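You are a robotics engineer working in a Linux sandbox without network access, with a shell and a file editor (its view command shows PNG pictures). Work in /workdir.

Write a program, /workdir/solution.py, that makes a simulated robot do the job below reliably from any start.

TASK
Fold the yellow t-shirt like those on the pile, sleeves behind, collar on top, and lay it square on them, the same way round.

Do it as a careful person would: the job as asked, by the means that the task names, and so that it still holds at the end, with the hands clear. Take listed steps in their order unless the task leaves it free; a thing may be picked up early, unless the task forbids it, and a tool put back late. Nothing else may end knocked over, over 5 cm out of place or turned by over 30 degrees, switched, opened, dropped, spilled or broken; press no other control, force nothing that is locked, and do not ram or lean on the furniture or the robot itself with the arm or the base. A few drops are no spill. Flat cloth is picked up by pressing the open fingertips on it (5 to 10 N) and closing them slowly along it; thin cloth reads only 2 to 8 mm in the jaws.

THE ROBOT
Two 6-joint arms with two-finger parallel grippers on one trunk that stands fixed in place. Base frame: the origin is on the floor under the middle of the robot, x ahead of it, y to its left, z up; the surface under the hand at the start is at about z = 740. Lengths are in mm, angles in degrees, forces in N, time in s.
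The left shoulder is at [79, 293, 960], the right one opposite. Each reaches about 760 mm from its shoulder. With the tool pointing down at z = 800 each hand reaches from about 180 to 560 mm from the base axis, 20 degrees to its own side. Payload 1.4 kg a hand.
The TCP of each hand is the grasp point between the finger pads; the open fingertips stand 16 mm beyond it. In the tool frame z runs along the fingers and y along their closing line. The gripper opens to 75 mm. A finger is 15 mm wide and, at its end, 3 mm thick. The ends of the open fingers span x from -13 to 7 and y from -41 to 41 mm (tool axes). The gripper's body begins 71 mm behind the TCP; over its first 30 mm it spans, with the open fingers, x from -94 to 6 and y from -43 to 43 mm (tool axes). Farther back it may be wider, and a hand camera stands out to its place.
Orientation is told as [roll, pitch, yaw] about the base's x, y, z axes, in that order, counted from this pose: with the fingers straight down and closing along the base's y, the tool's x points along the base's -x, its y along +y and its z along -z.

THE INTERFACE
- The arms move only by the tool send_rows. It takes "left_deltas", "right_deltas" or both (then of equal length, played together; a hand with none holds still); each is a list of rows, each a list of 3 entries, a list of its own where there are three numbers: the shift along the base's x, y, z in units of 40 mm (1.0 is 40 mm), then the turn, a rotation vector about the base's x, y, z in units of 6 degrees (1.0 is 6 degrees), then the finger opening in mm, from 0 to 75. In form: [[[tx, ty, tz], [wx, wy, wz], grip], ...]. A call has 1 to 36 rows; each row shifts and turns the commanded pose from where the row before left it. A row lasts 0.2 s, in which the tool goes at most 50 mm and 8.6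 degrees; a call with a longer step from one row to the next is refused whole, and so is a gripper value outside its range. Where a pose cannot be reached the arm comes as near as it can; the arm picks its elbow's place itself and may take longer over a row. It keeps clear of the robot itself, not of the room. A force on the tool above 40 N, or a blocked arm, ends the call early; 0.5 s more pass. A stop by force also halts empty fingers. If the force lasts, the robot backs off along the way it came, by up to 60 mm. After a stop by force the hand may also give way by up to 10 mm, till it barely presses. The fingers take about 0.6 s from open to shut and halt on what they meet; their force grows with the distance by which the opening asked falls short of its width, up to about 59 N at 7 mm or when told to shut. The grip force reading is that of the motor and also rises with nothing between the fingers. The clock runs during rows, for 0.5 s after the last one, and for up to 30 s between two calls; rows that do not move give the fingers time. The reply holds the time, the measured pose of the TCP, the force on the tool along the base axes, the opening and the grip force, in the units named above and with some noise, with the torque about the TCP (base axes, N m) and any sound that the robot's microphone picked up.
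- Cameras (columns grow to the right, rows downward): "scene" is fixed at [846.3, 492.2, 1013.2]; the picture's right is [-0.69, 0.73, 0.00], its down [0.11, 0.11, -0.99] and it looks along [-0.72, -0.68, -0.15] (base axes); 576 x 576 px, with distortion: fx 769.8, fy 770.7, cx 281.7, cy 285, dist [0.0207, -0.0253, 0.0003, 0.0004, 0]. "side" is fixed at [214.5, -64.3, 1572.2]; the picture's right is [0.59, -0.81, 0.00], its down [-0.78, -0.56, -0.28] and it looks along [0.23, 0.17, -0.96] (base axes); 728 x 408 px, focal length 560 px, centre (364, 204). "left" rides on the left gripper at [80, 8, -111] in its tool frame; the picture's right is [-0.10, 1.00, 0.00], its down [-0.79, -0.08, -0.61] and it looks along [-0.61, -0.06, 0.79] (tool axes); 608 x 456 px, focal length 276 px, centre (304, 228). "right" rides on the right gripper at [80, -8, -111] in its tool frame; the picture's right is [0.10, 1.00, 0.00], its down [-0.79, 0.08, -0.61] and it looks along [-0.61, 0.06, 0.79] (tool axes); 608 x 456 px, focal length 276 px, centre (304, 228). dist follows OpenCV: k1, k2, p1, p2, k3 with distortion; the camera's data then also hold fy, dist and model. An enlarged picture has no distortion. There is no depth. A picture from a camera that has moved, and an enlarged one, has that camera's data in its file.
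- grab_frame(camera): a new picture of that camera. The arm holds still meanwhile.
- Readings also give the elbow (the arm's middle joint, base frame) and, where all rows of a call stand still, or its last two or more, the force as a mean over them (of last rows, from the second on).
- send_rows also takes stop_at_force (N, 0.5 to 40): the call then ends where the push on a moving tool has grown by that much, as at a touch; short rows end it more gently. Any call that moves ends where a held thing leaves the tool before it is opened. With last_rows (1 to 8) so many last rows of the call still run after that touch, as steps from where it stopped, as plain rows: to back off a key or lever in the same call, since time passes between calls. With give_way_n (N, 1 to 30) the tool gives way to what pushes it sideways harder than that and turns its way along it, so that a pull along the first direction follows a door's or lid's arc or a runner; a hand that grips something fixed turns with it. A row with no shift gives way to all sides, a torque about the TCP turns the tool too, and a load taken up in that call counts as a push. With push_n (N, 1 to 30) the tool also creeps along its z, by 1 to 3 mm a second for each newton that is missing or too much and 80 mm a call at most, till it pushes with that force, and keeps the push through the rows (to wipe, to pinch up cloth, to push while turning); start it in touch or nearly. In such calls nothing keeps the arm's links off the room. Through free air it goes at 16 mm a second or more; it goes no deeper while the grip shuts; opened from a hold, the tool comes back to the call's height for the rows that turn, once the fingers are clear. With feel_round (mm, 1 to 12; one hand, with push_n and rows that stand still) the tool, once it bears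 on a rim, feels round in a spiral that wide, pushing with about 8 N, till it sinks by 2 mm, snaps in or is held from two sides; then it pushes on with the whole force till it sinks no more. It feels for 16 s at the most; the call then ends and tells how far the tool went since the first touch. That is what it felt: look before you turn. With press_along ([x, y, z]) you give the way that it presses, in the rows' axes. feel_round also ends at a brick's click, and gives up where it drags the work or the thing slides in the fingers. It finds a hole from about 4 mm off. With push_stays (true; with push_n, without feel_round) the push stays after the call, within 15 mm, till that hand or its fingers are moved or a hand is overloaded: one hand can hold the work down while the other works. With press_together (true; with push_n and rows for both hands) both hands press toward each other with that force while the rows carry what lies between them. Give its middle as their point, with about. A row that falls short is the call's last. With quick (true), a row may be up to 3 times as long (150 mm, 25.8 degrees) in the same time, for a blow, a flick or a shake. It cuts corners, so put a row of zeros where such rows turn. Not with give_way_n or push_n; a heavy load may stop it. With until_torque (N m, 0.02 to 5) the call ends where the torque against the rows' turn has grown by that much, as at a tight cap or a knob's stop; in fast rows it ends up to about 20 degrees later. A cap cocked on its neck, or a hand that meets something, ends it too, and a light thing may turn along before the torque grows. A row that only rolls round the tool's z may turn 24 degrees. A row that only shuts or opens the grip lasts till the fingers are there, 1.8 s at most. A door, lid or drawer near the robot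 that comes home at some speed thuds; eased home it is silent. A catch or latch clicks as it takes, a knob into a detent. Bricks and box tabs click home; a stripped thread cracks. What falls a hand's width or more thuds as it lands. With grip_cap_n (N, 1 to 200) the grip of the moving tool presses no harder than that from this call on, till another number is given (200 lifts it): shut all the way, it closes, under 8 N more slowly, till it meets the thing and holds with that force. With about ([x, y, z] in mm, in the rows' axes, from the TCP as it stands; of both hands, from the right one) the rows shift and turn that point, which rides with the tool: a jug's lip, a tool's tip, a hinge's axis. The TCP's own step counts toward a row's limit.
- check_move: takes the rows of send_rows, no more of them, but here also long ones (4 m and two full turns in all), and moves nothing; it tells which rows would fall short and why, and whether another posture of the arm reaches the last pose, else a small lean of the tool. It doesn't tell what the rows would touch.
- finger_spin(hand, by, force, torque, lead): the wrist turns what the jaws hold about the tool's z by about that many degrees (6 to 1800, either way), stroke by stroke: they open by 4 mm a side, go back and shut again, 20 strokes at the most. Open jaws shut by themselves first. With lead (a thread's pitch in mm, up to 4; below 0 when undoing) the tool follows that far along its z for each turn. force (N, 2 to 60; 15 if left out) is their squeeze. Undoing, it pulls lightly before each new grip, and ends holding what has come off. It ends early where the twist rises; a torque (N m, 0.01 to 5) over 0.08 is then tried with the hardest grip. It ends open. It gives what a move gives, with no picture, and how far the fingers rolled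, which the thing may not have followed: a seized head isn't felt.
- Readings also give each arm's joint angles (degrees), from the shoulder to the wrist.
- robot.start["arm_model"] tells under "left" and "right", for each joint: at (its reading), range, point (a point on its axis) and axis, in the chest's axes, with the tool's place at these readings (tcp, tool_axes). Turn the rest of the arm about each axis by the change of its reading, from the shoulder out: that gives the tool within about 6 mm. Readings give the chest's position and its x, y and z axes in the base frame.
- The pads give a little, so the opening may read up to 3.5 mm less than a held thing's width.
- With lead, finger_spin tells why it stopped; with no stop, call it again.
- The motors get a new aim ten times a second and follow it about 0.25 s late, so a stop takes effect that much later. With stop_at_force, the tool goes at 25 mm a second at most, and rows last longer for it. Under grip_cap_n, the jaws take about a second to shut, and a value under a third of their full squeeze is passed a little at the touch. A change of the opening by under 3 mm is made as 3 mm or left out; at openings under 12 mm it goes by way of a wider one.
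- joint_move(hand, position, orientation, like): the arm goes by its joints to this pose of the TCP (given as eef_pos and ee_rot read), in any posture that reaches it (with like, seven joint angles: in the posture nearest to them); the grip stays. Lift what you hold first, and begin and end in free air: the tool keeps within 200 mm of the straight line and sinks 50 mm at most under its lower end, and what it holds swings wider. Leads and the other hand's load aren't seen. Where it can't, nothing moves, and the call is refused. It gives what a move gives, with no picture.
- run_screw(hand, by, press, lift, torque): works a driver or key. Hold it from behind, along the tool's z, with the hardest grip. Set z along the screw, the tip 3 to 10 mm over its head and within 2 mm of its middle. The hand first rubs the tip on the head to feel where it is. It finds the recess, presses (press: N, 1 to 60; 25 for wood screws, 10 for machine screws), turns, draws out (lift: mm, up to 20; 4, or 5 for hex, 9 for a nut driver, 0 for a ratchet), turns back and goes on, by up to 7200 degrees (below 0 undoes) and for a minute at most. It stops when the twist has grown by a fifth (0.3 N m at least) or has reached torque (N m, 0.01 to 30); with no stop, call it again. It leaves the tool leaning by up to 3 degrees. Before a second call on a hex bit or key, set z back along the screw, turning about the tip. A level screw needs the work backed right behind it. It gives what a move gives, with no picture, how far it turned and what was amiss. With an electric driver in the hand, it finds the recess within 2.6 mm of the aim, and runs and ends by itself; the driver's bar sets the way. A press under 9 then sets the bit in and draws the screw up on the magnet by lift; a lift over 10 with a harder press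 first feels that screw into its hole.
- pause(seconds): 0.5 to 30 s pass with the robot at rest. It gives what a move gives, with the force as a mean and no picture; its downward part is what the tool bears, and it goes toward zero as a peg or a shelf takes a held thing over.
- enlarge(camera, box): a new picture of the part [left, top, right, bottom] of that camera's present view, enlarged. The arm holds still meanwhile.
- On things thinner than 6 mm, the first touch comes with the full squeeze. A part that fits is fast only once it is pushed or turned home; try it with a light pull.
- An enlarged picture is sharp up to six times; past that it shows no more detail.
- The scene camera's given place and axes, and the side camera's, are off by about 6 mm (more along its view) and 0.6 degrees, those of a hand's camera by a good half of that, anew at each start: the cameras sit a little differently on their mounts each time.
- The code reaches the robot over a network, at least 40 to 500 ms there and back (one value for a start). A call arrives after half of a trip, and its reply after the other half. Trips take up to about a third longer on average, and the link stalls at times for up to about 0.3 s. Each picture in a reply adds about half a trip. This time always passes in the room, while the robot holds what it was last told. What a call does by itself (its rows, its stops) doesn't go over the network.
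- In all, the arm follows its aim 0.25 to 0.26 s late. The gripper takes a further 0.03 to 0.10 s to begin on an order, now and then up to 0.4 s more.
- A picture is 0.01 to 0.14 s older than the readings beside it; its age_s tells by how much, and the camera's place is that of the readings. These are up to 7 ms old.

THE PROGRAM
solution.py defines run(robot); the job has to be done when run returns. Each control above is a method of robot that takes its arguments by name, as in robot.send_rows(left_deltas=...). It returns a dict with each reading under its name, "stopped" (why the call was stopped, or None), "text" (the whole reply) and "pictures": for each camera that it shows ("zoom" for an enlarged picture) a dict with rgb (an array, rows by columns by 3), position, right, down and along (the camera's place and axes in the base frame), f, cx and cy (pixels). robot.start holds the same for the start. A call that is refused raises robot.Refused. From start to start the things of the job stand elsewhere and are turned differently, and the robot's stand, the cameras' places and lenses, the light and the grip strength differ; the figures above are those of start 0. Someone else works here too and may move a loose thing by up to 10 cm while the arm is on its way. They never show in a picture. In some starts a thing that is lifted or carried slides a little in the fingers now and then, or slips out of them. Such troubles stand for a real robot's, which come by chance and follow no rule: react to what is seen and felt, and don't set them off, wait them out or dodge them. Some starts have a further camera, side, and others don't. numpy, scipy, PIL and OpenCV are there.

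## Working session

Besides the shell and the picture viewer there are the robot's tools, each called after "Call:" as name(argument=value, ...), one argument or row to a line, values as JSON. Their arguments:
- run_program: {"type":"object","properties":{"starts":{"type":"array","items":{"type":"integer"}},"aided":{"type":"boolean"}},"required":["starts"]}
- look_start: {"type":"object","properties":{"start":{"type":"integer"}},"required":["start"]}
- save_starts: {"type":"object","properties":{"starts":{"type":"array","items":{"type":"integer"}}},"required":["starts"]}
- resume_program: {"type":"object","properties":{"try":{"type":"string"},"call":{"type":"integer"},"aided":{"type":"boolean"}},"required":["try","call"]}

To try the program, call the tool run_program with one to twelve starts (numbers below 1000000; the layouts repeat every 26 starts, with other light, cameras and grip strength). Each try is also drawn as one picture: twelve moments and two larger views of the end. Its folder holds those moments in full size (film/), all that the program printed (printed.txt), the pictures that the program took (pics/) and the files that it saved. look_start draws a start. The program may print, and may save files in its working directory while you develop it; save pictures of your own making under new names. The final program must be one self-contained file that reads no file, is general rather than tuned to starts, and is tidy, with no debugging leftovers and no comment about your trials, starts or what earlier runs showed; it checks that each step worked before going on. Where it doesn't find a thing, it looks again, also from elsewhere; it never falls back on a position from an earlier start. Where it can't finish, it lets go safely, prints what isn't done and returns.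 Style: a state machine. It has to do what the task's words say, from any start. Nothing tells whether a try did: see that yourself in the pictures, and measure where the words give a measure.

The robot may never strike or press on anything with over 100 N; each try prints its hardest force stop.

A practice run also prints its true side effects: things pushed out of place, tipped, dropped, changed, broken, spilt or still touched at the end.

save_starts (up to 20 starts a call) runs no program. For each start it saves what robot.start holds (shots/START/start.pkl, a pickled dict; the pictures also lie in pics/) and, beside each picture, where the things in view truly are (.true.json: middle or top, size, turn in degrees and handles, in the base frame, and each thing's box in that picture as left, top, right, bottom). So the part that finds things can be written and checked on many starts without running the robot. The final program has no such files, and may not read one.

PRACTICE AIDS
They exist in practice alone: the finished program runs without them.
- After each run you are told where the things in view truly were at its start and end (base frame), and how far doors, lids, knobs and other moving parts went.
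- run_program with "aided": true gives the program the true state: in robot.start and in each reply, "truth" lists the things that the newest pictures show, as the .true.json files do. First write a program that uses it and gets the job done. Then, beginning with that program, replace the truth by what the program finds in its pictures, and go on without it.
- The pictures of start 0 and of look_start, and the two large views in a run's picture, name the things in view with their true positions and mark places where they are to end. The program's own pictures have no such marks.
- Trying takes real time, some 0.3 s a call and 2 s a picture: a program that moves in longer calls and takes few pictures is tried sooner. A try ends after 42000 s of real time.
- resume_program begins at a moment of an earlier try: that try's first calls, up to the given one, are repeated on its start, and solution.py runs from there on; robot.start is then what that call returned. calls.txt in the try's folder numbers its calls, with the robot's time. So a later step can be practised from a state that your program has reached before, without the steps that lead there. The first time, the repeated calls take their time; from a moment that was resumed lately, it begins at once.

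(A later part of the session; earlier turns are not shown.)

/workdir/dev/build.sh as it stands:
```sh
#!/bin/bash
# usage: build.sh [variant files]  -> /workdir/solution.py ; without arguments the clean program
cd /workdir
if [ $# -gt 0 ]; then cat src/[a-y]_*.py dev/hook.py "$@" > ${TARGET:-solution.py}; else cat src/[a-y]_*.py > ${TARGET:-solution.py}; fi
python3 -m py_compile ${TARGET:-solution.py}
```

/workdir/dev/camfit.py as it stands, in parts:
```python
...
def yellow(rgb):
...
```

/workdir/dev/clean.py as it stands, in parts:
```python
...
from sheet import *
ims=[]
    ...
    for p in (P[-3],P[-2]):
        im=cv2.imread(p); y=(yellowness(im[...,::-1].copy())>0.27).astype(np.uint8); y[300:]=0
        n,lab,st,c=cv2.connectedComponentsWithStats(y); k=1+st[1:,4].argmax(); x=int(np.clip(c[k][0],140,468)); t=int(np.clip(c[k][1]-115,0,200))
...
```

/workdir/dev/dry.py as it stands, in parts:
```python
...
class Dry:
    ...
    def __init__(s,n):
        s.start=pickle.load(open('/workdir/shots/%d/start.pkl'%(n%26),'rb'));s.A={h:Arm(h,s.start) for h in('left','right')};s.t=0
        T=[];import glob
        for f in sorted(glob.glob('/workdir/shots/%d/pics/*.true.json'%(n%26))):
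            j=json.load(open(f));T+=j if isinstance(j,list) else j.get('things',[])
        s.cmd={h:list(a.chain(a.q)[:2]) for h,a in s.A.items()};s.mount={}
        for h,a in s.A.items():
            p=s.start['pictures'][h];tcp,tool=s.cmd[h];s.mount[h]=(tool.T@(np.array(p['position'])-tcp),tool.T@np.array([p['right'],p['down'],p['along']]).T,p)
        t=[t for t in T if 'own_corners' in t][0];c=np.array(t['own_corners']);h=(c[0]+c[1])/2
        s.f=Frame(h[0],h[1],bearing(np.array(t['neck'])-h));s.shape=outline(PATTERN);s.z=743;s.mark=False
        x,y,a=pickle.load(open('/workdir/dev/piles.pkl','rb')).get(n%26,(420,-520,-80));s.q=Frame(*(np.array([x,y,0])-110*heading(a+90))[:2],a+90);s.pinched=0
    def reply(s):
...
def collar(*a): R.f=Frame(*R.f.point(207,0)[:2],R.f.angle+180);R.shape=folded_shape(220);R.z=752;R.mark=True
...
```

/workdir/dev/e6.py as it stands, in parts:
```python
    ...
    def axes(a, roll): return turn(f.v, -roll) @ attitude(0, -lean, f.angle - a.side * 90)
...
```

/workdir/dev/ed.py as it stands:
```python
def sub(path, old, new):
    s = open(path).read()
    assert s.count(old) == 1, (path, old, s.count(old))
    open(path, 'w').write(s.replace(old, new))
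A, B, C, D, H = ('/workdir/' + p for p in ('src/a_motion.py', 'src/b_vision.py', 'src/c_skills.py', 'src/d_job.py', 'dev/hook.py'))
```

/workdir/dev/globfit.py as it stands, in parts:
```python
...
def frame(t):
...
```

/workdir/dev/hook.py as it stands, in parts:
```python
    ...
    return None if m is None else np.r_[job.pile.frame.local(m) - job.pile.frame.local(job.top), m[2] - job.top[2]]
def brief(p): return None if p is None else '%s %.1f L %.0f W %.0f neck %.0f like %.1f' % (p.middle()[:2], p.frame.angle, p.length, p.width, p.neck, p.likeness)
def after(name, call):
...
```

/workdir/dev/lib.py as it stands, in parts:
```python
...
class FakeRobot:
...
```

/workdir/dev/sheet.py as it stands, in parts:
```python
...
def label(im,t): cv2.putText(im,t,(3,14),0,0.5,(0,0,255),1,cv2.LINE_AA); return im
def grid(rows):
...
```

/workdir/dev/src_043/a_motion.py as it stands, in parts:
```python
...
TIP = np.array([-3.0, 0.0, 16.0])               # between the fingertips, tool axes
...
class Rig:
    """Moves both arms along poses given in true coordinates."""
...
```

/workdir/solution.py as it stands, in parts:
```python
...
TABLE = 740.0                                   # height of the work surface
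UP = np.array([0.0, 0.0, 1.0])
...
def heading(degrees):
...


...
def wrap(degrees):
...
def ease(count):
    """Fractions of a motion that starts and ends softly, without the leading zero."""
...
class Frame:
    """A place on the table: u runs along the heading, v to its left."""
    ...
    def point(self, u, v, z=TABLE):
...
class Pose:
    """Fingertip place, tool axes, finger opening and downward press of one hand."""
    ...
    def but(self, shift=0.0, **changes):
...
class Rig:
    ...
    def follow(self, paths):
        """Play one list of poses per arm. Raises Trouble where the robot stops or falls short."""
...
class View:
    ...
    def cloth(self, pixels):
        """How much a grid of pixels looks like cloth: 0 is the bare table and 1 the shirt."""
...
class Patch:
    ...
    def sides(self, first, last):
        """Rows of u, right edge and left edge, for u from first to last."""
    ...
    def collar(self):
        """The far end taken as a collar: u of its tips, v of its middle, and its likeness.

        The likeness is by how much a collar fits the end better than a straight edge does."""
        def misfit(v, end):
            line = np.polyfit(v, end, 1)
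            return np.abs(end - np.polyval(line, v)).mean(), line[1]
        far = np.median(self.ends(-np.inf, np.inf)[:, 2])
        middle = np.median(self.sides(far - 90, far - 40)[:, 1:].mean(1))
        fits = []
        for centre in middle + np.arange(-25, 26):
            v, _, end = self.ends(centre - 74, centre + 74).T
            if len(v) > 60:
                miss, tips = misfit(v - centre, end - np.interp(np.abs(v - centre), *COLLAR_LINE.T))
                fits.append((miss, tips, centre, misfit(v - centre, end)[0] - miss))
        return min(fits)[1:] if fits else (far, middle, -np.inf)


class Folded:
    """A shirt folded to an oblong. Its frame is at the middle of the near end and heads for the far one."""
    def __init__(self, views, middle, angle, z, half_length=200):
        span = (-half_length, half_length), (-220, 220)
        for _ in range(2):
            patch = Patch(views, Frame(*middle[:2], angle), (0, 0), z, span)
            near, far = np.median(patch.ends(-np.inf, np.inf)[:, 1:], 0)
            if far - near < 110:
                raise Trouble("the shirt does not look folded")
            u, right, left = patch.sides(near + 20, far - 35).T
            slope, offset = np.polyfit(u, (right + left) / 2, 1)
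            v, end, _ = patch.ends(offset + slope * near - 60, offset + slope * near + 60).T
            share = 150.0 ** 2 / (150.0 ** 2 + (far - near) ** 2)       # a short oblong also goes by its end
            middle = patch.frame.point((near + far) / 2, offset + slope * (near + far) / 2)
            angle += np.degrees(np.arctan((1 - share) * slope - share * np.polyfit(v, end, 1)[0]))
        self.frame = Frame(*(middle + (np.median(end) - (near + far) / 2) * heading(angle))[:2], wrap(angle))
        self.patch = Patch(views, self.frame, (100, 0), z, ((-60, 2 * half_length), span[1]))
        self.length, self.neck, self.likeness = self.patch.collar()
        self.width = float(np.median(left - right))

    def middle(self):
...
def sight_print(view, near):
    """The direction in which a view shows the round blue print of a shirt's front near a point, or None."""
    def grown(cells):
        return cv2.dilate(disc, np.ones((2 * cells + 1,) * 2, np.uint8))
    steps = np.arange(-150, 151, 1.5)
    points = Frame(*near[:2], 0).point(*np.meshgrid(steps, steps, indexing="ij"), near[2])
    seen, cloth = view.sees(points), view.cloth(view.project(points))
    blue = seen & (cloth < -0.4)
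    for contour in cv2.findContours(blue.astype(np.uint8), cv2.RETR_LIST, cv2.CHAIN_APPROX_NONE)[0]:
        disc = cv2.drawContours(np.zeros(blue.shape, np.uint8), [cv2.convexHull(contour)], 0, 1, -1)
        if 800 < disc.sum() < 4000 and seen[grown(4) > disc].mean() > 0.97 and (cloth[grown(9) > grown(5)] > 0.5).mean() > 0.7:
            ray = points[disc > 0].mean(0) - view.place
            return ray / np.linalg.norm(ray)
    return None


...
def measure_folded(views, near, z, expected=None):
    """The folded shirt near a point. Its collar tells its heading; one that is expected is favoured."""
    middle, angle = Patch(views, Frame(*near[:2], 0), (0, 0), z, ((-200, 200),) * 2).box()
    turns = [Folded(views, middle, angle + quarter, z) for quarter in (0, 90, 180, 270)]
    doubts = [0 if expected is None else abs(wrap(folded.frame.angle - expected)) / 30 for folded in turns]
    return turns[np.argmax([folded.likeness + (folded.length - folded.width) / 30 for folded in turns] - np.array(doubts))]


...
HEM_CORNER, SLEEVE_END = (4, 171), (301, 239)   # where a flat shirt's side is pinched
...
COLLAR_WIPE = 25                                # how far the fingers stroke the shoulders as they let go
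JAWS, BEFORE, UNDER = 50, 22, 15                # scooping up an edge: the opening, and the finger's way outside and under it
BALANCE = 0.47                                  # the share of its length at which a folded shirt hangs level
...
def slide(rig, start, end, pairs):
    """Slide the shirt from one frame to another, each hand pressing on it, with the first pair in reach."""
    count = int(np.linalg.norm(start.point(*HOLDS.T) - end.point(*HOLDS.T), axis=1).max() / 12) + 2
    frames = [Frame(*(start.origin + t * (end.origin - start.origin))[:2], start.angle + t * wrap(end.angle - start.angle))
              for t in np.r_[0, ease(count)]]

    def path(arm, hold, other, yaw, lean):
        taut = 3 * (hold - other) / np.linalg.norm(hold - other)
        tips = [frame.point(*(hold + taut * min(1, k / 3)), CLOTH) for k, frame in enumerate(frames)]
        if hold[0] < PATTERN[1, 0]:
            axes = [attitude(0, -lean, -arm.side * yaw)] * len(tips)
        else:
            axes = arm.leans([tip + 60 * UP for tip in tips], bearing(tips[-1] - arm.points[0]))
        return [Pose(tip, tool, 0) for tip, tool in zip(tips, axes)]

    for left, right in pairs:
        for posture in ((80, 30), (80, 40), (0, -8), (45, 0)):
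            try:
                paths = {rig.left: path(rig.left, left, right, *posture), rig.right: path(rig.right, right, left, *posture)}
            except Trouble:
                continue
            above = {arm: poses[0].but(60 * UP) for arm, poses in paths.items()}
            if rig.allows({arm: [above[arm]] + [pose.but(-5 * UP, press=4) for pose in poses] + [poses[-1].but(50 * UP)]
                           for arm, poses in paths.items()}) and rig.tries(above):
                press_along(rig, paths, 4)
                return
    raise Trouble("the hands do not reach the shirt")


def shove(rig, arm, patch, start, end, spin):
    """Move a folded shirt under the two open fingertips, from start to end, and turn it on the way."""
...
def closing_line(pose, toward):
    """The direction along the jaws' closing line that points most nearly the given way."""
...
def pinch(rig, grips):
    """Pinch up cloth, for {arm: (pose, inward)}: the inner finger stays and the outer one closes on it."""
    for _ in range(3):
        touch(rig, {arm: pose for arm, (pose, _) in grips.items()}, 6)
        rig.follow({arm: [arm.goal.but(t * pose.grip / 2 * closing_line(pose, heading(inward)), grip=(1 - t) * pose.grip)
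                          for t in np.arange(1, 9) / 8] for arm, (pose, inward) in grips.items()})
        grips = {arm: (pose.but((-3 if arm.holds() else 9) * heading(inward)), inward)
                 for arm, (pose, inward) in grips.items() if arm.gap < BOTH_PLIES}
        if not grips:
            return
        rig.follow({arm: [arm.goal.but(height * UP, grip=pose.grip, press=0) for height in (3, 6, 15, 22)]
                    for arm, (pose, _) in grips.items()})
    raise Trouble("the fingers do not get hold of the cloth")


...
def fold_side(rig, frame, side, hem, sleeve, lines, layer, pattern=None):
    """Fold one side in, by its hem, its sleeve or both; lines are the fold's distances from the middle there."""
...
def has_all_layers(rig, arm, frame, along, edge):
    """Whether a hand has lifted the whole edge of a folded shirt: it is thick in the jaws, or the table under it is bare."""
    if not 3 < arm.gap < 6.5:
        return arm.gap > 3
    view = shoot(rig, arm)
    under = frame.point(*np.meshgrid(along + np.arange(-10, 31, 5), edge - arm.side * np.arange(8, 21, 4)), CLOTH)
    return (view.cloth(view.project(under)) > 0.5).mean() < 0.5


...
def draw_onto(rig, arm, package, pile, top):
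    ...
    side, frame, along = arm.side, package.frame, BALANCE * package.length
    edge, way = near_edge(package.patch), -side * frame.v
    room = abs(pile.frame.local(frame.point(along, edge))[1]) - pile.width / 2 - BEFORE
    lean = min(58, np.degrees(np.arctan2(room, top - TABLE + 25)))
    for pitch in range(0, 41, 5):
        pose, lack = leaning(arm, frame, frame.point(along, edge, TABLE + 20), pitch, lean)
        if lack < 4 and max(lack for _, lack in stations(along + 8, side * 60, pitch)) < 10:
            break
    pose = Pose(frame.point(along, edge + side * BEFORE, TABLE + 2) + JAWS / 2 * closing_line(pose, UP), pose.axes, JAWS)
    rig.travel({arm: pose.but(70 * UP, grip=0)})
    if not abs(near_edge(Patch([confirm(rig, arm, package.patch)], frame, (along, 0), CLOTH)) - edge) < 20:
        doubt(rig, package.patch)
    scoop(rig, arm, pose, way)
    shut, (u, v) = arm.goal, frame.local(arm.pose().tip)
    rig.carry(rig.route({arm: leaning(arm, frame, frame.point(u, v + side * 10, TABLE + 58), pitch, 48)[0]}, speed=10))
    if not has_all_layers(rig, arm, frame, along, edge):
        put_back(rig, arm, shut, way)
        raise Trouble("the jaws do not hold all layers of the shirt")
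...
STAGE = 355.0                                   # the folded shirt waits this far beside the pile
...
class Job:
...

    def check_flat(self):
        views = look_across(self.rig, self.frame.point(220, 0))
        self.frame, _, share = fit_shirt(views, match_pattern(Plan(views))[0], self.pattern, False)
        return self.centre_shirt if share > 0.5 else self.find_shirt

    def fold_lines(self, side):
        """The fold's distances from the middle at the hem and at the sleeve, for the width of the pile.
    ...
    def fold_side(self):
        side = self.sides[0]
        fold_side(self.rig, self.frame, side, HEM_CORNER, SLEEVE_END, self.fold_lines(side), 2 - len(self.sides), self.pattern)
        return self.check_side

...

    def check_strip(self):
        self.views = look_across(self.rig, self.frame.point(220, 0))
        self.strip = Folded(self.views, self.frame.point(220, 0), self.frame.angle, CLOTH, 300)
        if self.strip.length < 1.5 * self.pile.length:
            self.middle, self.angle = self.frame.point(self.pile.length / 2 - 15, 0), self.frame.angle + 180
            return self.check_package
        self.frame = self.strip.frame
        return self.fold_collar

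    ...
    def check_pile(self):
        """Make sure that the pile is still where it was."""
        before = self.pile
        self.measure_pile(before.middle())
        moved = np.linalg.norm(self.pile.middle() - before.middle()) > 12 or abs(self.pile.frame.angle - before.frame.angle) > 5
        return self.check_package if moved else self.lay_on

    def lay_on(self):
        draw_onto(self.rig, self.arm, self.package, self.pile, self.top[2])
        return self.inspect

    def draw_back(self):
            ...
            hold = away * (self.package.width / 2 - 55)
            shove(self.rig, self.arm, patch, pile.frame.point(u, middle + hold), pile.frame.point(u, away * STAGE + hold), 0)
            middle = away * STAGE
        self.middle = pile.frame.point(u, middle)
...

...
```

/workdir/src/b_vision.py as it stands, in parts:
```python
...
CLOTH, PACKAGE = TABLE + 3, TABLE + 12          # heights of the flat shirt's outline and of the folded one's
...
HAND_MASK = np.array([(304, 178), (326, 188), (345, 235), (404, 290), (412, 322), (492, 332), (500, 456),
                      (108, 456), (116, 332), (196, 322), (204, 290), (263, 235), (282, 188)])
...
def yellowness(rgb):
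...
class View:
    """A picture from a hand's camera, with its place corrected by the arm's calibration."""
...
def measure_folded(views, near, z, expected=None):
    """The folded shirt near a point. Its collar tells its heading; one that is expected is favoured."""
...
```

```bash
cd /workdir && cat > /tmp/e.py <<'E'
import sys; sys.path.insert(0,'/workdir/dev')
from ed import *
sub(B,'''        if 800 < disc.sum() < 4000 and seen[grown(4) > disc].mean() > 0.97 and (cloth[grown(9) > grown(5)] > 0.5).mean() > 0.7:
''','''        if not 800 < disc.sum() < 4000:
            continue
        if seen[grown(4) > disc].mean() > 0.97 and (cloth[grown(9) > grown(5)] > 0.5).mean() > 0.7:
''')
sub(B,'''    turns = [Folded(views, middle, angle + quarter, z) for quarter in (0, 90, 180, 270)]
    doubts = [0 if expected is None else abs(wrap(folded.frame.angle - expected)) / 30 for folded in turns]
    return turns[np.argmax([folded.likeness + (folded.length - folded.width) / 30 for folded in turns] - np.array(doubts))]
''','''    return max((Folded(views, middle, angle + quarter, z) for quarter in (0, 90, 180, 270)), key=merit)
''')
sub(B,'''one that is expected is favoured."""
''','''one that is expected is favoured."""
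    def merit(folded):
        surprise = 0 if expected is None else abs(wrap(folded.frame.angle - expected))
        return folded.likeness + (folded.length - folded.width - surprise) / 30
''')
sub(B,'self.length, self.neck, self.likeness = self.patch.collar()','self.length, self.likeness = self.patch.collar()')
sub(B,'u of its tips, v of its middle, and its likeness.','u of its tips, and its likeness.')
sub(B,'fits.append((miss, tips, centre, misfit','fits.append((miss, tips, misfit')
sub(B,'else (far, middle, -np.inf)','else (far, -np.inf)')
sub(H,"p.width, p.neck, p.likeness)","p.width, 0, p.likeness)")
sub(C,"# scooping up an edge: the opening, and the finger's way outside and under it","# scooping an edge: the opening, the finger's way outside and under it")
sub(C,'''    frames = [Frame(*(start.origin + t * (end.origin - start.origin))[:2], start.angle + t * wrap(end.angle - start.angle))
              for t in np.r_[0, ease(count)]]
''','''    shift, spin = end.origin - start.origin, wrap(end.angle - start.angle)
    frames = [Frame(*(start.origin + t * shift)[:2], start.angle + t * spin) for t in np.r_[0, ease(count)]]
''')
sub(C,'''paths = {rig.left: path(rig.left, left, right, *posture), rig.right: path(rig.right, right, left, *posture)}''','''paths = {rig.left: path(rig.left, left, right, *posture),
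                         rig.right: path(rig.right, right, left, *posture)}''')
sub(C,'''        rig.follow({arm: [arm.goal.but(t * pose.grip / 2 * closing_line(pose, heading(inward)), grip=(1 - t) * pose.grip)
                          for t in np.arange(1, 9) / 8] for arm, (pose, inward) in grips.items()})
''','''        rig.follow({arm: [arm.goal.but(shut / 2 * closing_line(pose, heading(inward)), grip=pose.grip - shut)
                          for shut in pose.grip * np.arange(1, 9) / 8] for arm, (pose, inward) in grips.items()})
''')
sub(C,'"""Whether a hand has lifted the whole edge of a folded shirt: it is thick in the jaws, or the table under it is bare."""','"""Whether a hand has lifted a folded shirt\'s whole edge: it is thick in the jaws, or the table is bare below."""')
sub(C,'''    pose = Pose(frame.point(along, edge + side * BEFORE, TABLE + 2) + JAWS / 2 * closing_line(pose, UP), pose.axes, JAWS)
''','''    beside = frame.point(along, edge + side * BEFORE, TABLE + 2)
    pose = Pose(beside + JAWS / 2 * closing_line(pose, UP), pose.axes, JAWS)
''')
sub(D,'''        side = self.sides[0]
        fold_side(self.rig, self.frame, side, HEM_CORNER, SLEEVE_END, self.fold_lines(side), 2 - len(self.sides), self.pattern)
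''','''        """Fold the next side in, with its sleeve, onto the shirt's back."""
        side, layer = self.sides[0], 2 - len(self.sides)
        fold_side(self.rig, self.frame, side, HEM_CORNER, SLEEVE_END, self.fold_lines(side), layer, self.pattern)
''')
sub(D,'''        moved = np.linalg.norm(self.pile.middle() - before.middle()) > 12 or abs(self.pile.frame.angle - before.frame.angle) > 5
        return self.check_package if moved else self.lay_on
''','''        shift = np.linalg.norm(self.pile.middle() - before.middle())
        spin = wrap(self.pile.frame.angle - before.frame.angle)
        return self.check_package if shift > 12 or abs(spin) > 5 else self.lay_on
''')
sub(D,'''            shove(self.rig, self.arm, patch, pile.frame.point(u, middle + hold), pile.frame.point(u, away * STAGE + hold), 0)
''','''            start, end = pile.frame.point(u, middle + hold), pile.frame.point(u, away * STAGE + hold)
            shove(self.rig, self.arm, patch, start, end, 0)
''')
sub(D,'''    def check_flat(self):
''','''    def check_flat(self):
        """See where the open shirt has got to."""
''')
sub(D,'''    def check_strip(self):
''','''    def check_strip(self):
        """Measure the strip; if its collar is already folded over, go on to that."""
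''')
sub(D,'''    def lay_on(self):
''','''    def lay_on(self):
        """Lay the folded shirt on the pile."""
''')
E
python3 /tmp/e.py; awk 'length>120{print FILENAME": "FNR": "$0}' src/*.py; dev/build.sh dev/v0.py && for n in 2 19 21; do timeout 500 python3 dev/dry.py $n 2>&1 | tail -2; done; dev/build.sh; wc -l solution.py; grep -n -i -E "truth|pickle|open\(|debug|trial|batch" solution.py
```

```text
The shirt lies folded on the pile.
dry 2 sim 257 s, real 10 s
The shirt lies folded on the pile.
dry 19 sim 234 s, real 10 s
The shirt lies folded on the pile.
dry 21 sim 235 s, real 9 s
1480 solution.py
```

Call:
run_program(
  starts=[2887,2888,2889,2892,2895,2898,2900,2902,2905,2907,2910,2911],
)

```text
start 2887: the program ran to its end; ended at 291 s after 234 calls; force stops 0; side effects: none; picture: runs/045_start2887/film.png
truly, at the start (base frame, mm): yellow t-shirt middle [446.0, 56.0, 742.0], its own corners (two of the hem, then the upper outer ends) [[226.0, -126.0, 742.0], [204.0, 206.0, 742.0], [544.0, 315.0, 743.0], [577.0, -189.0, 743.0]], the middle of its top edge [648.0, 69.0, 742.0], 100% lying open; folded yellow t-shirt middle [297.0, -368.0, 792.0], turned -99.0 degrees; folded yellow t-shirt middle [299.0, -382.0, 771.0], turned -98.0 degrees; folded yellow t-shirt middle [305.0, -378.0, 750.0], turned -101.0 degrees
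truly, at the end (base frame, mm): yellow t-shirt middle [288.0, -364.0, 816.0], its own corners (two of the hem, then the upper outer ends) [[391.0, -350.0, 810.0], [371.0, -427.0, 812.0], [302.0, -329.0, 812.0], [311.0, -419.0, 816.0]], the middle of its top edge [390.0, -386.0, 810.0], 27% lying open; folded yellow t-shirt middle [297.0, -368.0, 792.0], turned -99.0 degrees; folded yellow t-shirt middle [299.0, -382.0, 771.0], turned -98.0 degrees; folded yellow t-shirt middle [305.0, -378.0, 750.0], turned -101.0 degrees
The shirt lies folded on the pile.

start 2888: the program ran to its end; ended at 330 s after 280 calls; force stops 0; side effects: none; picture: runs/045_start2888/film.png
truly, at the start (base frame, mm): yellow t-shirt middle [498.0, 139.0, 742.0], its own corners (two of the hem, then the upper outer ends) [[315.0, -81.0, 742.0], [232.0, 242.0, 742.0], [546.0, 412.0, 743.0], [672.0, -77.0, 743.0]], the middle of its top edge [694.0, 190.0, 742.0], 100% lying open
truly, at the end (base frame, mm): yellow t-shirt middle [532.0, -311.0, 805.0], its own corners (two of the hem, then the upper outer ends) [[586.0, -225.0, 749.0], [607.0, -284.0, 804.0], [553.0, -319.0, 819.0], [572.0, -282.0, 823.0]], the middle of its top edge [607.0, -351.0, 804.0], 28% lying open; folded yellow t-shirt middle [540.0, -360.0, 792.0], turned -93.0 degrees; folded yellow t-shirt middle [544.0, -368.0, 771.0], turned -91.0 degrees; folded yellow t-shirt middle [549.0, -365.0, 750.0], turned -94.0 degrees
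Not done: the folded shirt does not lie square on the pile.

start 2889: the program ran to its end; ended at 297 s after 260 calls; force stops 0; side effects: none; picture: runs/045_start2889/film.png
truly, at the start (base frame, mm): yellow t-shirt middle [415.0, -22.0, 742.0], its own corners (two of the hem, then the upper outer ends) [[170.0, -168.0, 742.0], [198.0, 164.0, 742.0], [551.0, 220.0, 743.0], [508.0, -283.0, 743.0]], the middle of its top edge [617.0, -38.0, 742.0], 100% lying open; folded yellow t-shirt middle [382.0, -492.0, 792.0], turned -72.0 degrees; folded yellow t-shirt middle [388.0, -497.0, 771.0], turned -71.0 degrees; folded yellow t-shirt middle [391.0, -488.0, 750.0], turned -73.0 degrees
truly, at the end (base frame, mm): yellow t-shirt middle [369.0, -497.0, 815.0], its own corners (two of the hem, then the upper outer ends) [[442.0, -429.0, 812.0], [471.0, -498.0, 817.0], [379.0, -477.0, 807.0], [402.0, -524.0, 816.0]], the middle of its top edge [468.0, -451.0, 806.0], 28% lying open; folded yellow t-shirt middle [381.0, -492.0, 792.0], turned -71.0 degrees; folded yellow t-shirt middle [388.0, -498.0, 771.0], turned -70.0 degrees; folded yellow t-shirt middle [391.0, -488.0, 750.0], turned -73.0 degrees
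The shirt lies folded on the pile.

start 2892: the program ran to its end; ended at 295 s after 232 calls; force stops 0; side effects: none; picture: runs/045_start2892/film.png
truly, at the start (base frame, mm): yellow t-shirt middle [476.0, 107.0, 742.0], its own corners (two of the hem, then the upper outer ends) [[298.0, -116.0, 742.0], [208.0, 204.0, 742.0], [517.0, 381.0, 743.0], [655.0, -105.0, 743.0]], the middle of its top edge [671.0, 162.0, 742.0], 100% lying open; folded yellow t-shirt middle [319.0, -292.0, 792.0], turned -79.0 degrees; folded yellow t-shirt middle [325.0, -293.0, 771.0], turned -78.0 degrees; folded yellow t-shirt middle [329.0, -286.0, 750.0], turned -81.0 degrees
truly, at the end (base frame, mm): yellow t-shirt middle [302.0, -294.0, 816.0], its own corners (two of the hem, then the upper outer ends) [[389.0, -246.0, 812.0], [400.0, -319.0, 814.0], [295.0, -282.0, 807.0], [277.0, -248.0, 811.0]], the middle of its top edge [410.0, -279.0, 809.0], 29% lying open; folded yellow t-shirt middle [319.0, -293.0, 792.0], turned -79.0 degrees; folded yellow t-shirt middle [325.0, -293.0, 771.0], turned -78.0 degrees; folded yellow t-shirt middle [329.0, -286.0, 750.0], turned -81.0 degrees
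The shirt lies folded on the pile.

start 2895: the program ran to its end; ended at 367 s after 254 calls; force stops 0; side effects: none; picture: runs/045_start2895/film.png
truly, at the start (base frame, mm): yellow t-shirt middle [453.0, 81.0, 742.0], its own corners (two of the hem, then the upper outer ends) [[288.0, -152.0, 742.0], [180.0, 163.0, 742.0], [479.0, 357.0, 743.0], [644.0, -120.0, 743.0]], the middle of its top edge [644.0, 147.0, 742.0], 100% lying open; folded yellow t-shirt middle [415.0, -349.0, 792.0], turned -107.0 degrees; folded yellow t-shirt middle [415.0, -359.0, 771.0], turned -106.0 degrees; folded yellow t-shirt middle [422.0, -353.0, 750.0], turned -108.0 degrees
truly, at the end (base frame, mm): yellow t-shirt middle [397.0, -343.0, 816.0], its own corners (two of the hem, then the upper outer ends) [[513.0, -334.0, 813.0], [478.0, -411.0, 808.0], [377.0, -325.0, 807.0], [379.0, -350.0, 816.0]], the middle of its top edge [500.0, -370.0, 815.0], 27% lying open; folded yellow t-shirt middle [415.0, -349.0, 792.0], turned -107.0 degrees; folded yellow t-shirt middle [415.0, -359.0, 771.0], turned -106.0 degrees; folded yellow t-shirt middle [422.0, -353.0, 750.0], turned -108.0 degrees
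The shirt lies folded on the pile.

start 2898: the program ran to its end; ended at 265 s after 225 calls; force stops 0; side effects: none; picture: runs/045_start2898/film.png
truly, at the start (base frame, mm): yellow t-shirt middle [498.0, -28.0, 742.0], its own corners (two of the hem, then the upper outer ends) [[225.0, -112.0, 742.0], [331.0, 203.0, 742.0], [687.0, 175.0, 743.0], [527.0, -304.0, 743.0]], the middle of its top edge [690.0, -92.0, 742.0], 100% lying open; folded yellow t-shirt middle [357.0, -497.0, 792.0], turned -101.0 degrees; folded yellow t-shirt middle [358.0, -511.0, 771.0], turned -100.0 degrees; folded yellow t-shirt middle [365.0, -505.0, 750.0], turned -102.0 degrees
truly, at the end (base frame, mm): yellow t-shirt middle [343.0, -502.0, 816.0], its own corners (two of the hem, then the upper outer ends) [[445.0, -487.0, 813.0], [433.0, -542.0, 811.0], [360.0, -459.0, 812.0], [367.0, -555.0, 822.0]], the middle of its top edge [443.0, -525.0, 811.0], 25% lying open; folded yellow t-shirt middle [357.0, -497.0, 792.0], turned -101.0 degrees; folded yellow t-shirt middle [358.0, -511.0, 771.0], turned -100.0 degrees; folded yellow t-shirt middle [365.0, -505.0, 750.0], turned -102.0 degrees
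The shirt lies folded on the pile.

start 2900: the program ran to its end; ended at 344 s after 254 calls; force stops 0; side effects: none; picture: runs/045_start2900/film.png
truly, at the start (base frame, mm): yellow t-shirt middle [513.0, 156.0, 742.0], its own corners (two of the hem, then the upper outer ends) [[299.0, -33.0, 742.0], [266.0, 298.0, 742.0], [602.0, 418.0, 743.0], [652.0, -84.0, 743.0]], the middle of its top edge [715.0, 176.0, 742.0], 100% lying open; folded yellow t-shirt middle [519.0, -361.0, 792.0], turned -97.0 degrees; folded yellow t-shirt middle [522.0, -372.0, 771.0], turned -95.0 degrees; folded yellow t-shirt middle [528.0, -369.0, 750.0], turned -98.0 degrees
truly, at the end (base frame, mm): yellow t-shirt middle [509.0, -364.0, 814.0], its own corners (two of the hem, then the upper outer ends) [[596.0, -325.0, 814.0], [560.0, -456.0, 814.0], [529.0, -354.0, 807.0], [544.0, -402.0, 813.0]], the middle of its top edge [621.0, -373.0, 804.0], 30% lying open; folded yellow t-shirt middle [519.0, -361.0, 792.0], turned -97.0 degrees; folded yellow t-shirt middle [522.0, -372.0, 771.0], turned -95.0 degrees; folded yellow t-shirt middle [528.0, -369.0, 750.0], turned -98.0 degrees
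The shirt lies folded on the pile.

start 2902: the program ran to its end; ended at 337 s after 257 calls; force stops 0; side effects: none; picture: runs/045_start2902/film.png
truly, at the start (base frame, mm): yellow t-shirt middle [520.0, 83.0, 742.0], its own corners (two of the hem, then the upper outer ends) [[281.0, -73.0, 742.0], [297.0, 260.0, 742.0], [646.0, 329.0, 743.0], [623.0, -175.0, 743.0]], the middle of its top edge [723.0, 73.0, 742.0], 100% lying open; folded yellow t-shirt middle [421.0, -392.0, 792.0], turned -121.0 degrees; folded yellow t-shirt middle [418.0, -396.0, 771.0], turned -120.0 degrees; folded yellow t-shirt middle [426.0, -394.0, 750.0], turned -122.0 degrees
truly, at the end (base frame, mm): yellow t-shirt middle [408.0, -387.0, 815.0], its own corners (two of the hem, then the upper outer ends) [[502.0, -398.0, 811.0], [471.0, -466.0, 823.0], [418.0, -377.0, 807.0], [410.0, -423.0, 814.0]], the middle of its top edge [503.0, -441.0, 804.0], 30% lying open; folded yellow t-shirt middle [421.0, -393.0, 792.0], turned -121.0 degrees; folded yellow t-shirt middle [418.0, -396.0, 771.0], turned -120.0 degrees; folded yellow t-shirt middle [426.0, -394.0, 750.0], turned -122.0 degrees
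The shirt lies folded on the pile.

start 2905: the program ran to its end; ended at 305 s after 233 calls; force stops 0; side effects: none; picture: runs/045_start2905/film.png
truly, at the start (base frame, mm): yellow t-shirt middle [496.0, -42.0, 742.0], its own corners (two of the hem, then the upper outer ends) [[243.0, -173.0, 742.0], [291.0, 156.0, 742.0], [646.0, 191.0, 743.0], [573.0, -308.0, 743.0]], the middle of its top edge [697.0, -71.0, 742.0], 100% lying open; folded yellow t-shirt middle [491.0, -580.0, 792.0], turned -74.0 degrees
truly, at the end (base frame, mm): yellow t-shirt middle [475.0, -585.0, 817.0], its own corners (two of the hem, then the upper outer ends) [[547.0, -513.0, 812.0], [543.0, -580.0, 804.0], [459.0, -558.0, 812.0], [487.0, -597.0, 813.0]], the middle of its top edge [557.0, -554.0, 804.0], 26% lying open; folded yellow t-shirt middle [491.0, -580.0, 792.0], turned -74.0 degrees; folded yellow t-shirt middle [497.0, -584.0, 771.0], turned -73.0 degrees; folded yellow t-shirt middle [501.0, -575.0, 750.0], turned -76.0 degrees
The shirt lies folded on the pile.

start 2907: the program ran to its end; ended at 296 s after 241 calls; force stops 0; side effects: none; picture: runs/045_start2907/film.png
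truly, at the start (base frame, mm): yellow t-shirt middle [533.0, -136.0, 742.0], its own corners (two of the hem, then the upper outer ends) [[299.0, -299.0, 742.0], [305.0, 34.0, 742.0], [651.0, 114.0, 742.0], [644.0, -390.0, 743.0]], the middle of its top edge [736.0, -140.0, 742.0], 100% lying open; folded yellow t-shirt middle [405.0, -557.0, 792.0], turned -96.0 degrees; folded yellow t-shirt middle [408.0, -568.0, 771.0], turned -95.0 degrees; folded yellow t-shirt middle [414.0, -564.0, 750.0], turned -98.0 degrees
truly, at the end (base frame, mm): yellow t-shirt middle [386.0, -544.0, 814.0], its own corners (two of the hem, then the upper outer ends) [[480.0, -502.0, 812.0], [466.0, -595.0, 812.0], [412.0, -508.0, 812.0], [402.0, -583.0, 814.0]], the middle of its top edge [496.0, -546.0, 804.0], 28% lying open; folded yellow t-shirt middle [405.0, -558.0, 792.0], turned -95.0 degrees; folded yellow t-shirt middle [408.0, -568.0, 771.0], turned -95.0 degrees; folded yellow t-shirt middle [414.0, -564.0, 750.0], turned -98.0 degrees
The shirt lies folded on the pile.

start 2910: the program ran to its end; ended at 350 s after 257 calls; force stops 0; side effects: none; picture: runs/045_start2910/film.png
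truly, at the start (base frame, mm): yellow t-shirt middle [505.0, 106.0, 742.0], its own corners (two of the hem, then the upper outer ends) [[291.0, -83.0, 742.0], [258.0, 248.0, 742.0], [594.0, 368.0, 743.0], [644.0, -134.0, 743.0]], the middle of its top edge [707.0, 126.0, 742.0], 100% lying open; folded yellow t-shirt middle [475.0, -348.0, 792.0], turned -101.0 degrees; folded yellow t-shirt middle [477.0, -363.0, 771.0], turned -100.0 degrees; folded yellow t-shirt middle [483.0, -356.0, 750.0], turned -102.0 degrees
truly, at the end (base frame, mm): yellow t-shirt middle [464.0, -337.0, 815.0], its own corners (two of the hem, then the upper outer ends) [[561.0, -323.0, 814.0], [547.0, -395.0, 810.0], [476.0, -299.0, 811.0], [473.0, -372.0, 815.0]], the middle of its top edge [562.0, -365.0, 806.0], 27% lying open; folded yellow t-shirt middle [475.0, -348.0, 792.0], turned -101.0 degrees; folded yellow t-shirt middle [477.0, -363.0, 771.0], turned -100.0 degrees; folded yellow t-shirt middle [483.0, -356.0, 750.0], turned -102.0 degrees
The shirt lies folded on the pile.

start 2911: the program ran to its end; ended at 304 s after 250 calls; force stops 0; side effects: none; picture: runs/045_start2911/film.png
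truly, at the start (base frame, mm): yellow t-shirt middle [540.0, 103.0, 742.0], its own corners (two of the hem, then the upper outer ends) [[302.0, -53.0, 742.0], [316.0, 279.0, 742.0], [666.0, 350.0, 743.0], [644.0, -154.0, 743.0]], the middle of its top edge [743.0, 94.0, 742.0], 100% lying open; folded yellow t-shirt middle [492.0, -352.0, 792.0], turned -91.0 degrees; folded yellow t-shirt middle [497.0, -359.0, 771.0], turned -90.0 degrees; folded yellow t-shirt middle [501.0, -355.0, 750.0], turned -93.0 degrees
truly, at the end (base frame, mm): yellow t-shirt middle [478.0, -354.0, 815.0], its own corners (two of the hem, then the upper outer ends) [[552.0, -312.0, 812.0], [557.0, -392.0, 811.0], [498.0, -316.0, 812.0], [513.0, -399.0, 821.0]], the middle of its top edge [591.0, -359.0, 804.0], 28% lying open; folded yellow t-shirt middle [492.0, -352.0, 792.0], turned -91.0 degrees; folded yellow t-shirt middle [497.0, -359.0, 771.0], turned -90.0 degrees; folded yellow t-shirt middle [501.0, -355.0, 750.0], turned -93.0 degrees
The shirt lies folded on the pile.
```

```bash
cd /workdir; sed -i 's/>0.27).astype(np.uint8); y\[300:\]=0/>0.36).astype(np.uint8); y[230:]=0/' dev/clean.py; python3 dev/clean.py 045; tail -75 runs/045_start2888/calls.txt | cut -c1-100 | awk '{printf "%s | ", $0} END{print ""}' | cut -c1-3000; ls runs/045_start2888/pics/*.png | tail -30 | xargs -n1 basename | tr '\n' ' '
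```

```text
206 236.4 s grab_frame | 207 236.6 s check_move | 208 237.6 s send_rows | 209 237.7 s grab_frame | 210 237.8 s check_move | 211 243.7 s send_rows | 212 243.8 s grab_frame | 213 243.9 s check_move | 214 245.0 s send_rows | 215 245.1 s grab_frame | 216 245.5 s check_move | 217 248.7 s send_rows | 218 248.8 s grab_frame | 219 249.7 s send_rows | 220 250.9 s send_rows | 221 251.9 s send_rows | 222 253.0 s send_rows | 223 255.4 s send_rows | 224 256.2 s send_rows | 225 258.6 s send_rows | 226 260.1 s send_rows | 227 260.3 s check_move | 228 263.5 s send_rows | 229 263.6 s grab_frame | 230 263.8 s check_move | 231 264.8 s send_rows | 232 264.9 s grab_frame | 233 265.1 s check_move | 234 270.9 s send_rows | 235 271.0 s grab_frame | 236 271.2 s check_move | 237 272.2 s send_rows | 238 272.3 s grab_frame | 239 272.8 s check_move | 240 275.2 s send_rows | 241 275.3 s grab_frame | 242 275.5 s check_move | 243 276.5 s send_rows | 244 276.6 s grab_frame | 245 276.8 s check_move | 246 282.6 s send_rows | 247 282.7 s grab_frame | 248 282.9 s check_move | 249 283.9 s send_rows | 250 284.0 s grab_frame | 251 285.4 s check_move | 252 289.0 s send_rows | 253 289.1 s grab_frame | 254 290.2 s send_rows | 255 291.2 s send_rows | 256 292.2 s send_rows | 257 294.6 s send_rows | 258 295.4 s send_rows | 259 296.6 s send_rows | 260 297.6 s send_rows | 261 299.0 s send_rows | 262 301.2 s send_rows | 263 303.1 s send_rows | 264 303.2 s grab_frame | 265 310.3 s send_rows | 266 313.6 s send_rows | 267 313.7 s check_move | 268 317.0 s send_rows | 269 317.1 s grab_frame | 270 317.2 s check_move | 271 318.2 s send_rows | 272 318.3 s grab_frame | 273 318.5 s check_move | 274 324.4 s send_rows | 275 324.5 s grab_frame | 276 324.6 s check_move | 277 325.8 s send_rows | 278 325.8 s grab_frame |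 279 326.1 s check_move | 280 329.5 s send_rows | 
180_right.png 188_right.png 191_right.png 194_right.png 197_right.png 201_right.png 211_right.png 214_right.png 217_right.png 221_right.png 224_right.png 236_right.png 239_right.png 242_right.png 246_right.png 249_right.png 261_right.png 264_right.png 267_right.png 270_right.png 274_right.png 277_right.png 280_right.png 283_right.png 287_right.png 298_right.png 304_right.png 307_right.png 310_right.png 313_right.png 
```

View /workdir/dev/v.jpg

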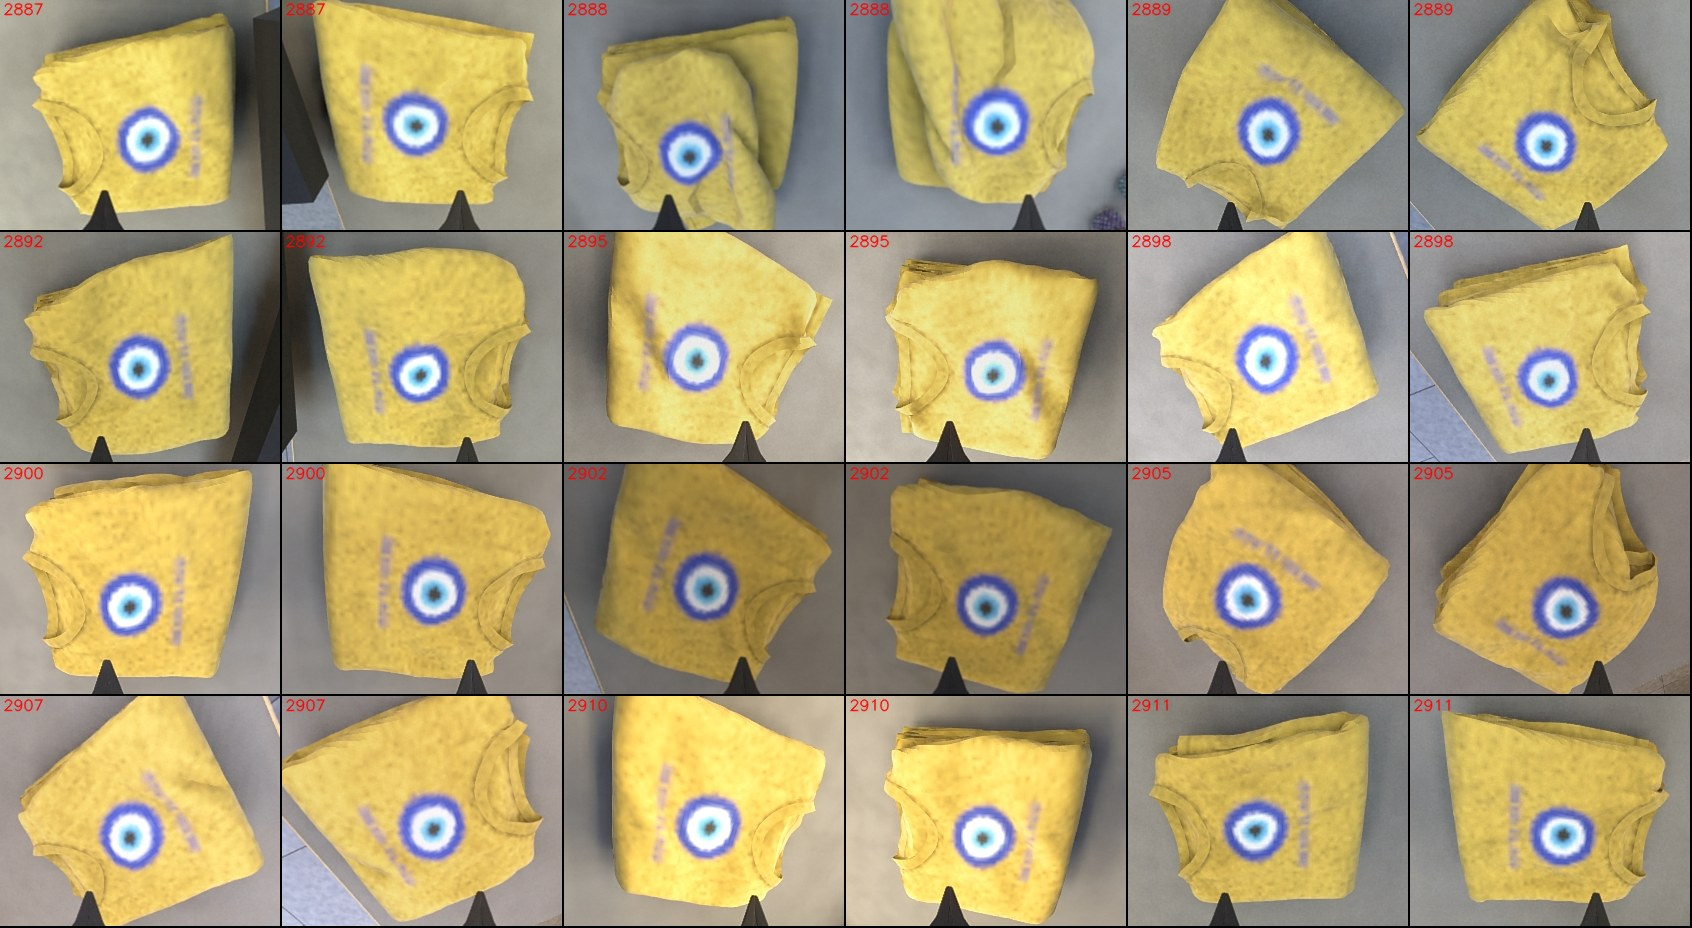

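View /workdir/runs/045_start2888/film.png

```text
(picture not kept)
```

```bash
cd /workdir && python3 - <<'E'
import sys; sys.path.insert(0,'/workdir/dev')
from sheet import *
d='/workdir/runs/045_start2888/pics/'
print([os.path.basename(p) for p in sorted(glob.glob(d+'1[5-8]*.png'))])
ims=[label(np.ascontiguousarray(cv2.imread(d+'%d_right.png'%n)[0:280,104:504]),str(n)) for n in (180,191,194,214,217,239,242,264,267,287,298,310)]
cv2.imwrite('/workdir/dev/v.jpg',grid([ims[k:k+4] for k in range(0,len(ims),4)]))
E
```

```text
['153_left.png', '154_right.png', '157_left.png', '158_right.png', '162_left.png', '163_right.png', '174_left.png', '175_right.png', '179_left.png', '180_right.png', '188_right.png']
```

View /workdir/dev/v.jpg

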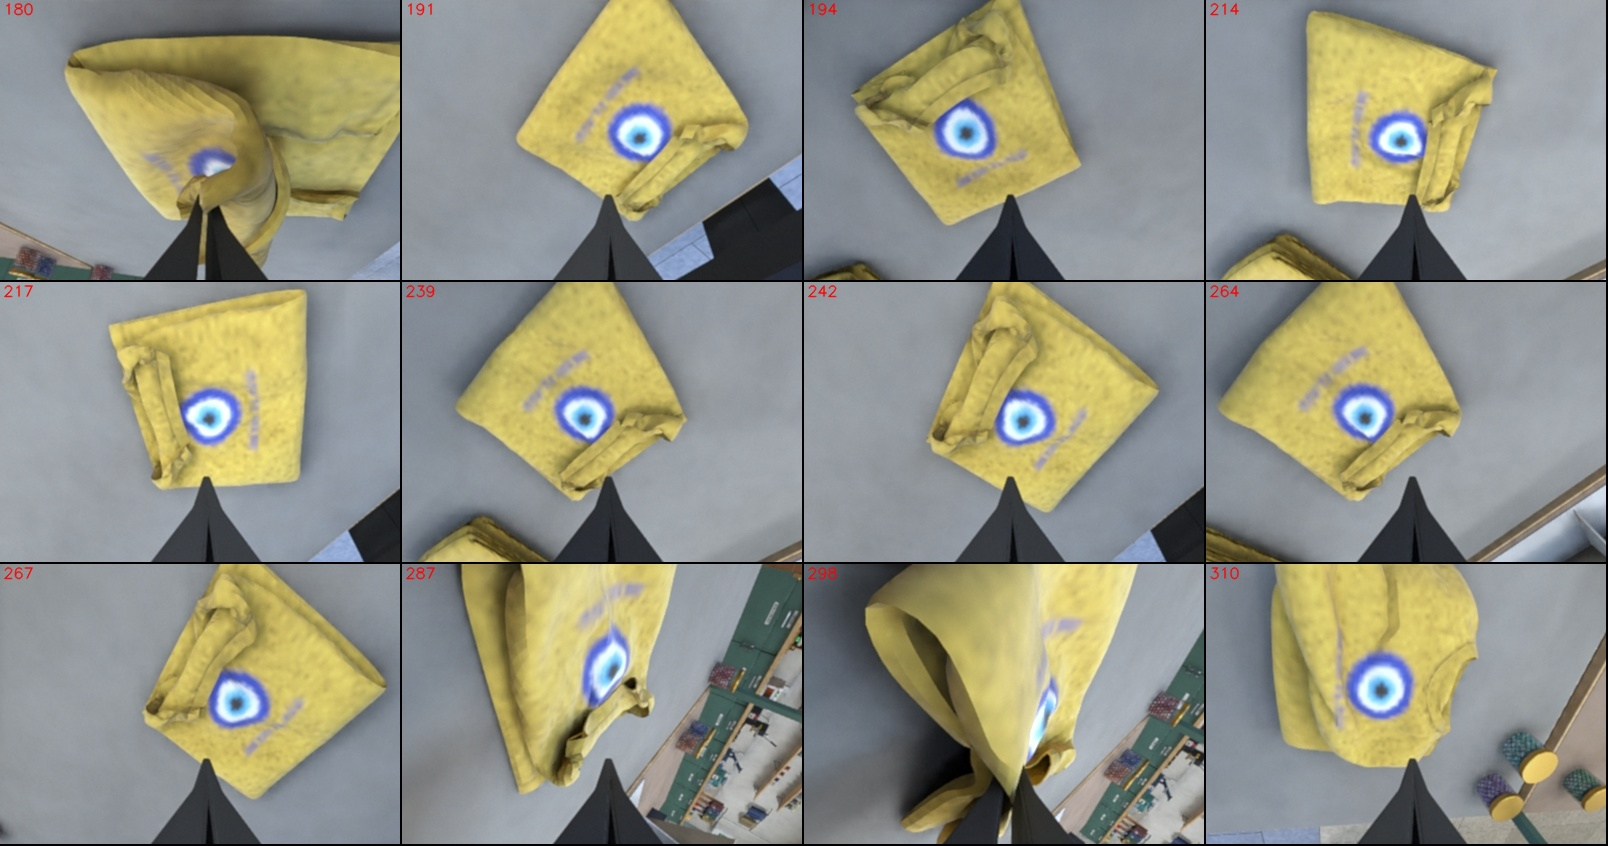

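```bash
cd /workdir && cat > dev/t22.py <<'E'
import sys,json; sys.path.insert(0,'/workdir/dev')
from sheet import *
d='/workdir/runs/045_start2888/pics/'
st=pickle.load(open('/workdir/shots/2/start.pkl','rb')); rig=Rig(FakeRobot(st))
def raw(p,rig=rig):
    J=json.load(open(p[:-3]+'json')); v=View.__new__(View); v.arm=rig.right if 'right' in p else rig.left; v.rgb=cv2.imread(p)[...,::-1].copy(); v.yellow=yellowness(v.rgb)
    v.focal=J['f']; v.centre=np.array([J['cx'],J['cy']]); v.place=np.array(J['position']); v.axes=np.array([J['right'],J['down'],J['along']]).T
    c=np.ones(v.yellow.shape,np.uint8); cv2.fillPoly(c,[HAND_MASK],0); v.clear=c.astype(np.float32); return v
if __name__=='__main__':
    for ns,near,a in (((188,191,194,197),(340,0),180),((211,214,217,221),(400,-30),0),((236,239,242,246),(480,0),0),((261,264,267,270),(480,0),0)):
        V=[raw(d+'%d_right.png'%n) for n in ns]; k=measure_folded(V,np.r_[near,760],PACKAGE,a); print(k.middle(),k.frame.angle,k.length,k.width,k.likeness)
    for n in (287,298):
        v=raw(d+'%d_right.png'%n); M=np.array([[.1,1,0],[-.79,.08,-.61],[-.61,.06,.79]]).T; tool=v.axes@np.linalg.inv(M); print(n,v.place-tool@np.array([80,-8,-111])+tool@TIP)
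    cv2.imwrite('/workdir/dev/v.jpg',grid([[cv2.imread(d+'%d_right.png'%n) for n in (287,298)]+[cv2.imread('/workdir/runs/045_start2888/film/'+sorted(os.listdir('/workdir/runs/045_start2888/film'))[10])[250:,:330]]]))
E
python3 dev/t22.py; grep -h -E "SCOOP|LAYERS" runs/04[04]_*/out.txt | paste - - | awk '{print $2, $(NF-1), $NF}' | tr '\n' ';'
```

```text
[ 346.6  -10.2  740.0] 177.39164488702124 192.64786240786242 186.0 -1.8119174268600426
[ 446.4  -58.1  740.0] -57.201259538243335 198.5127272727273 182.0 -1.5136742301496042
[ 431.9  -53.5  740.0] -5.87779030283923 190.4046191646192 184.0 -2.7785392937410696
[ 491.7  -11.7  740.0] -8.49960527615417 190.18840294840294 188.0 -2.661029226034762
287 [ 478.3 -120.2  834.8]
298 [ 483.7  -75.6  798.5]
6.8 True 6.5;7.2 True 7.2;8.4 True 8.4;6.3 True 6.3;6.5 True 6.5;7.6 True 7.4;8.4 True 8.4;8.1 True 8.1;6.8 True 6.8;7.8 True 7.6;8.4 True 8.1;6.8 True 6.8;7.8 True 7.8;7.0 True 7.0;6.5 True 6.5;6.5 True 6.5;8.0 True 8.0;8.8 True 8.7;7.2 True 7.2;8.2 True 8.2;7.4 True 7.0;6.5 True 6.5;8.4 True 8.4;
```

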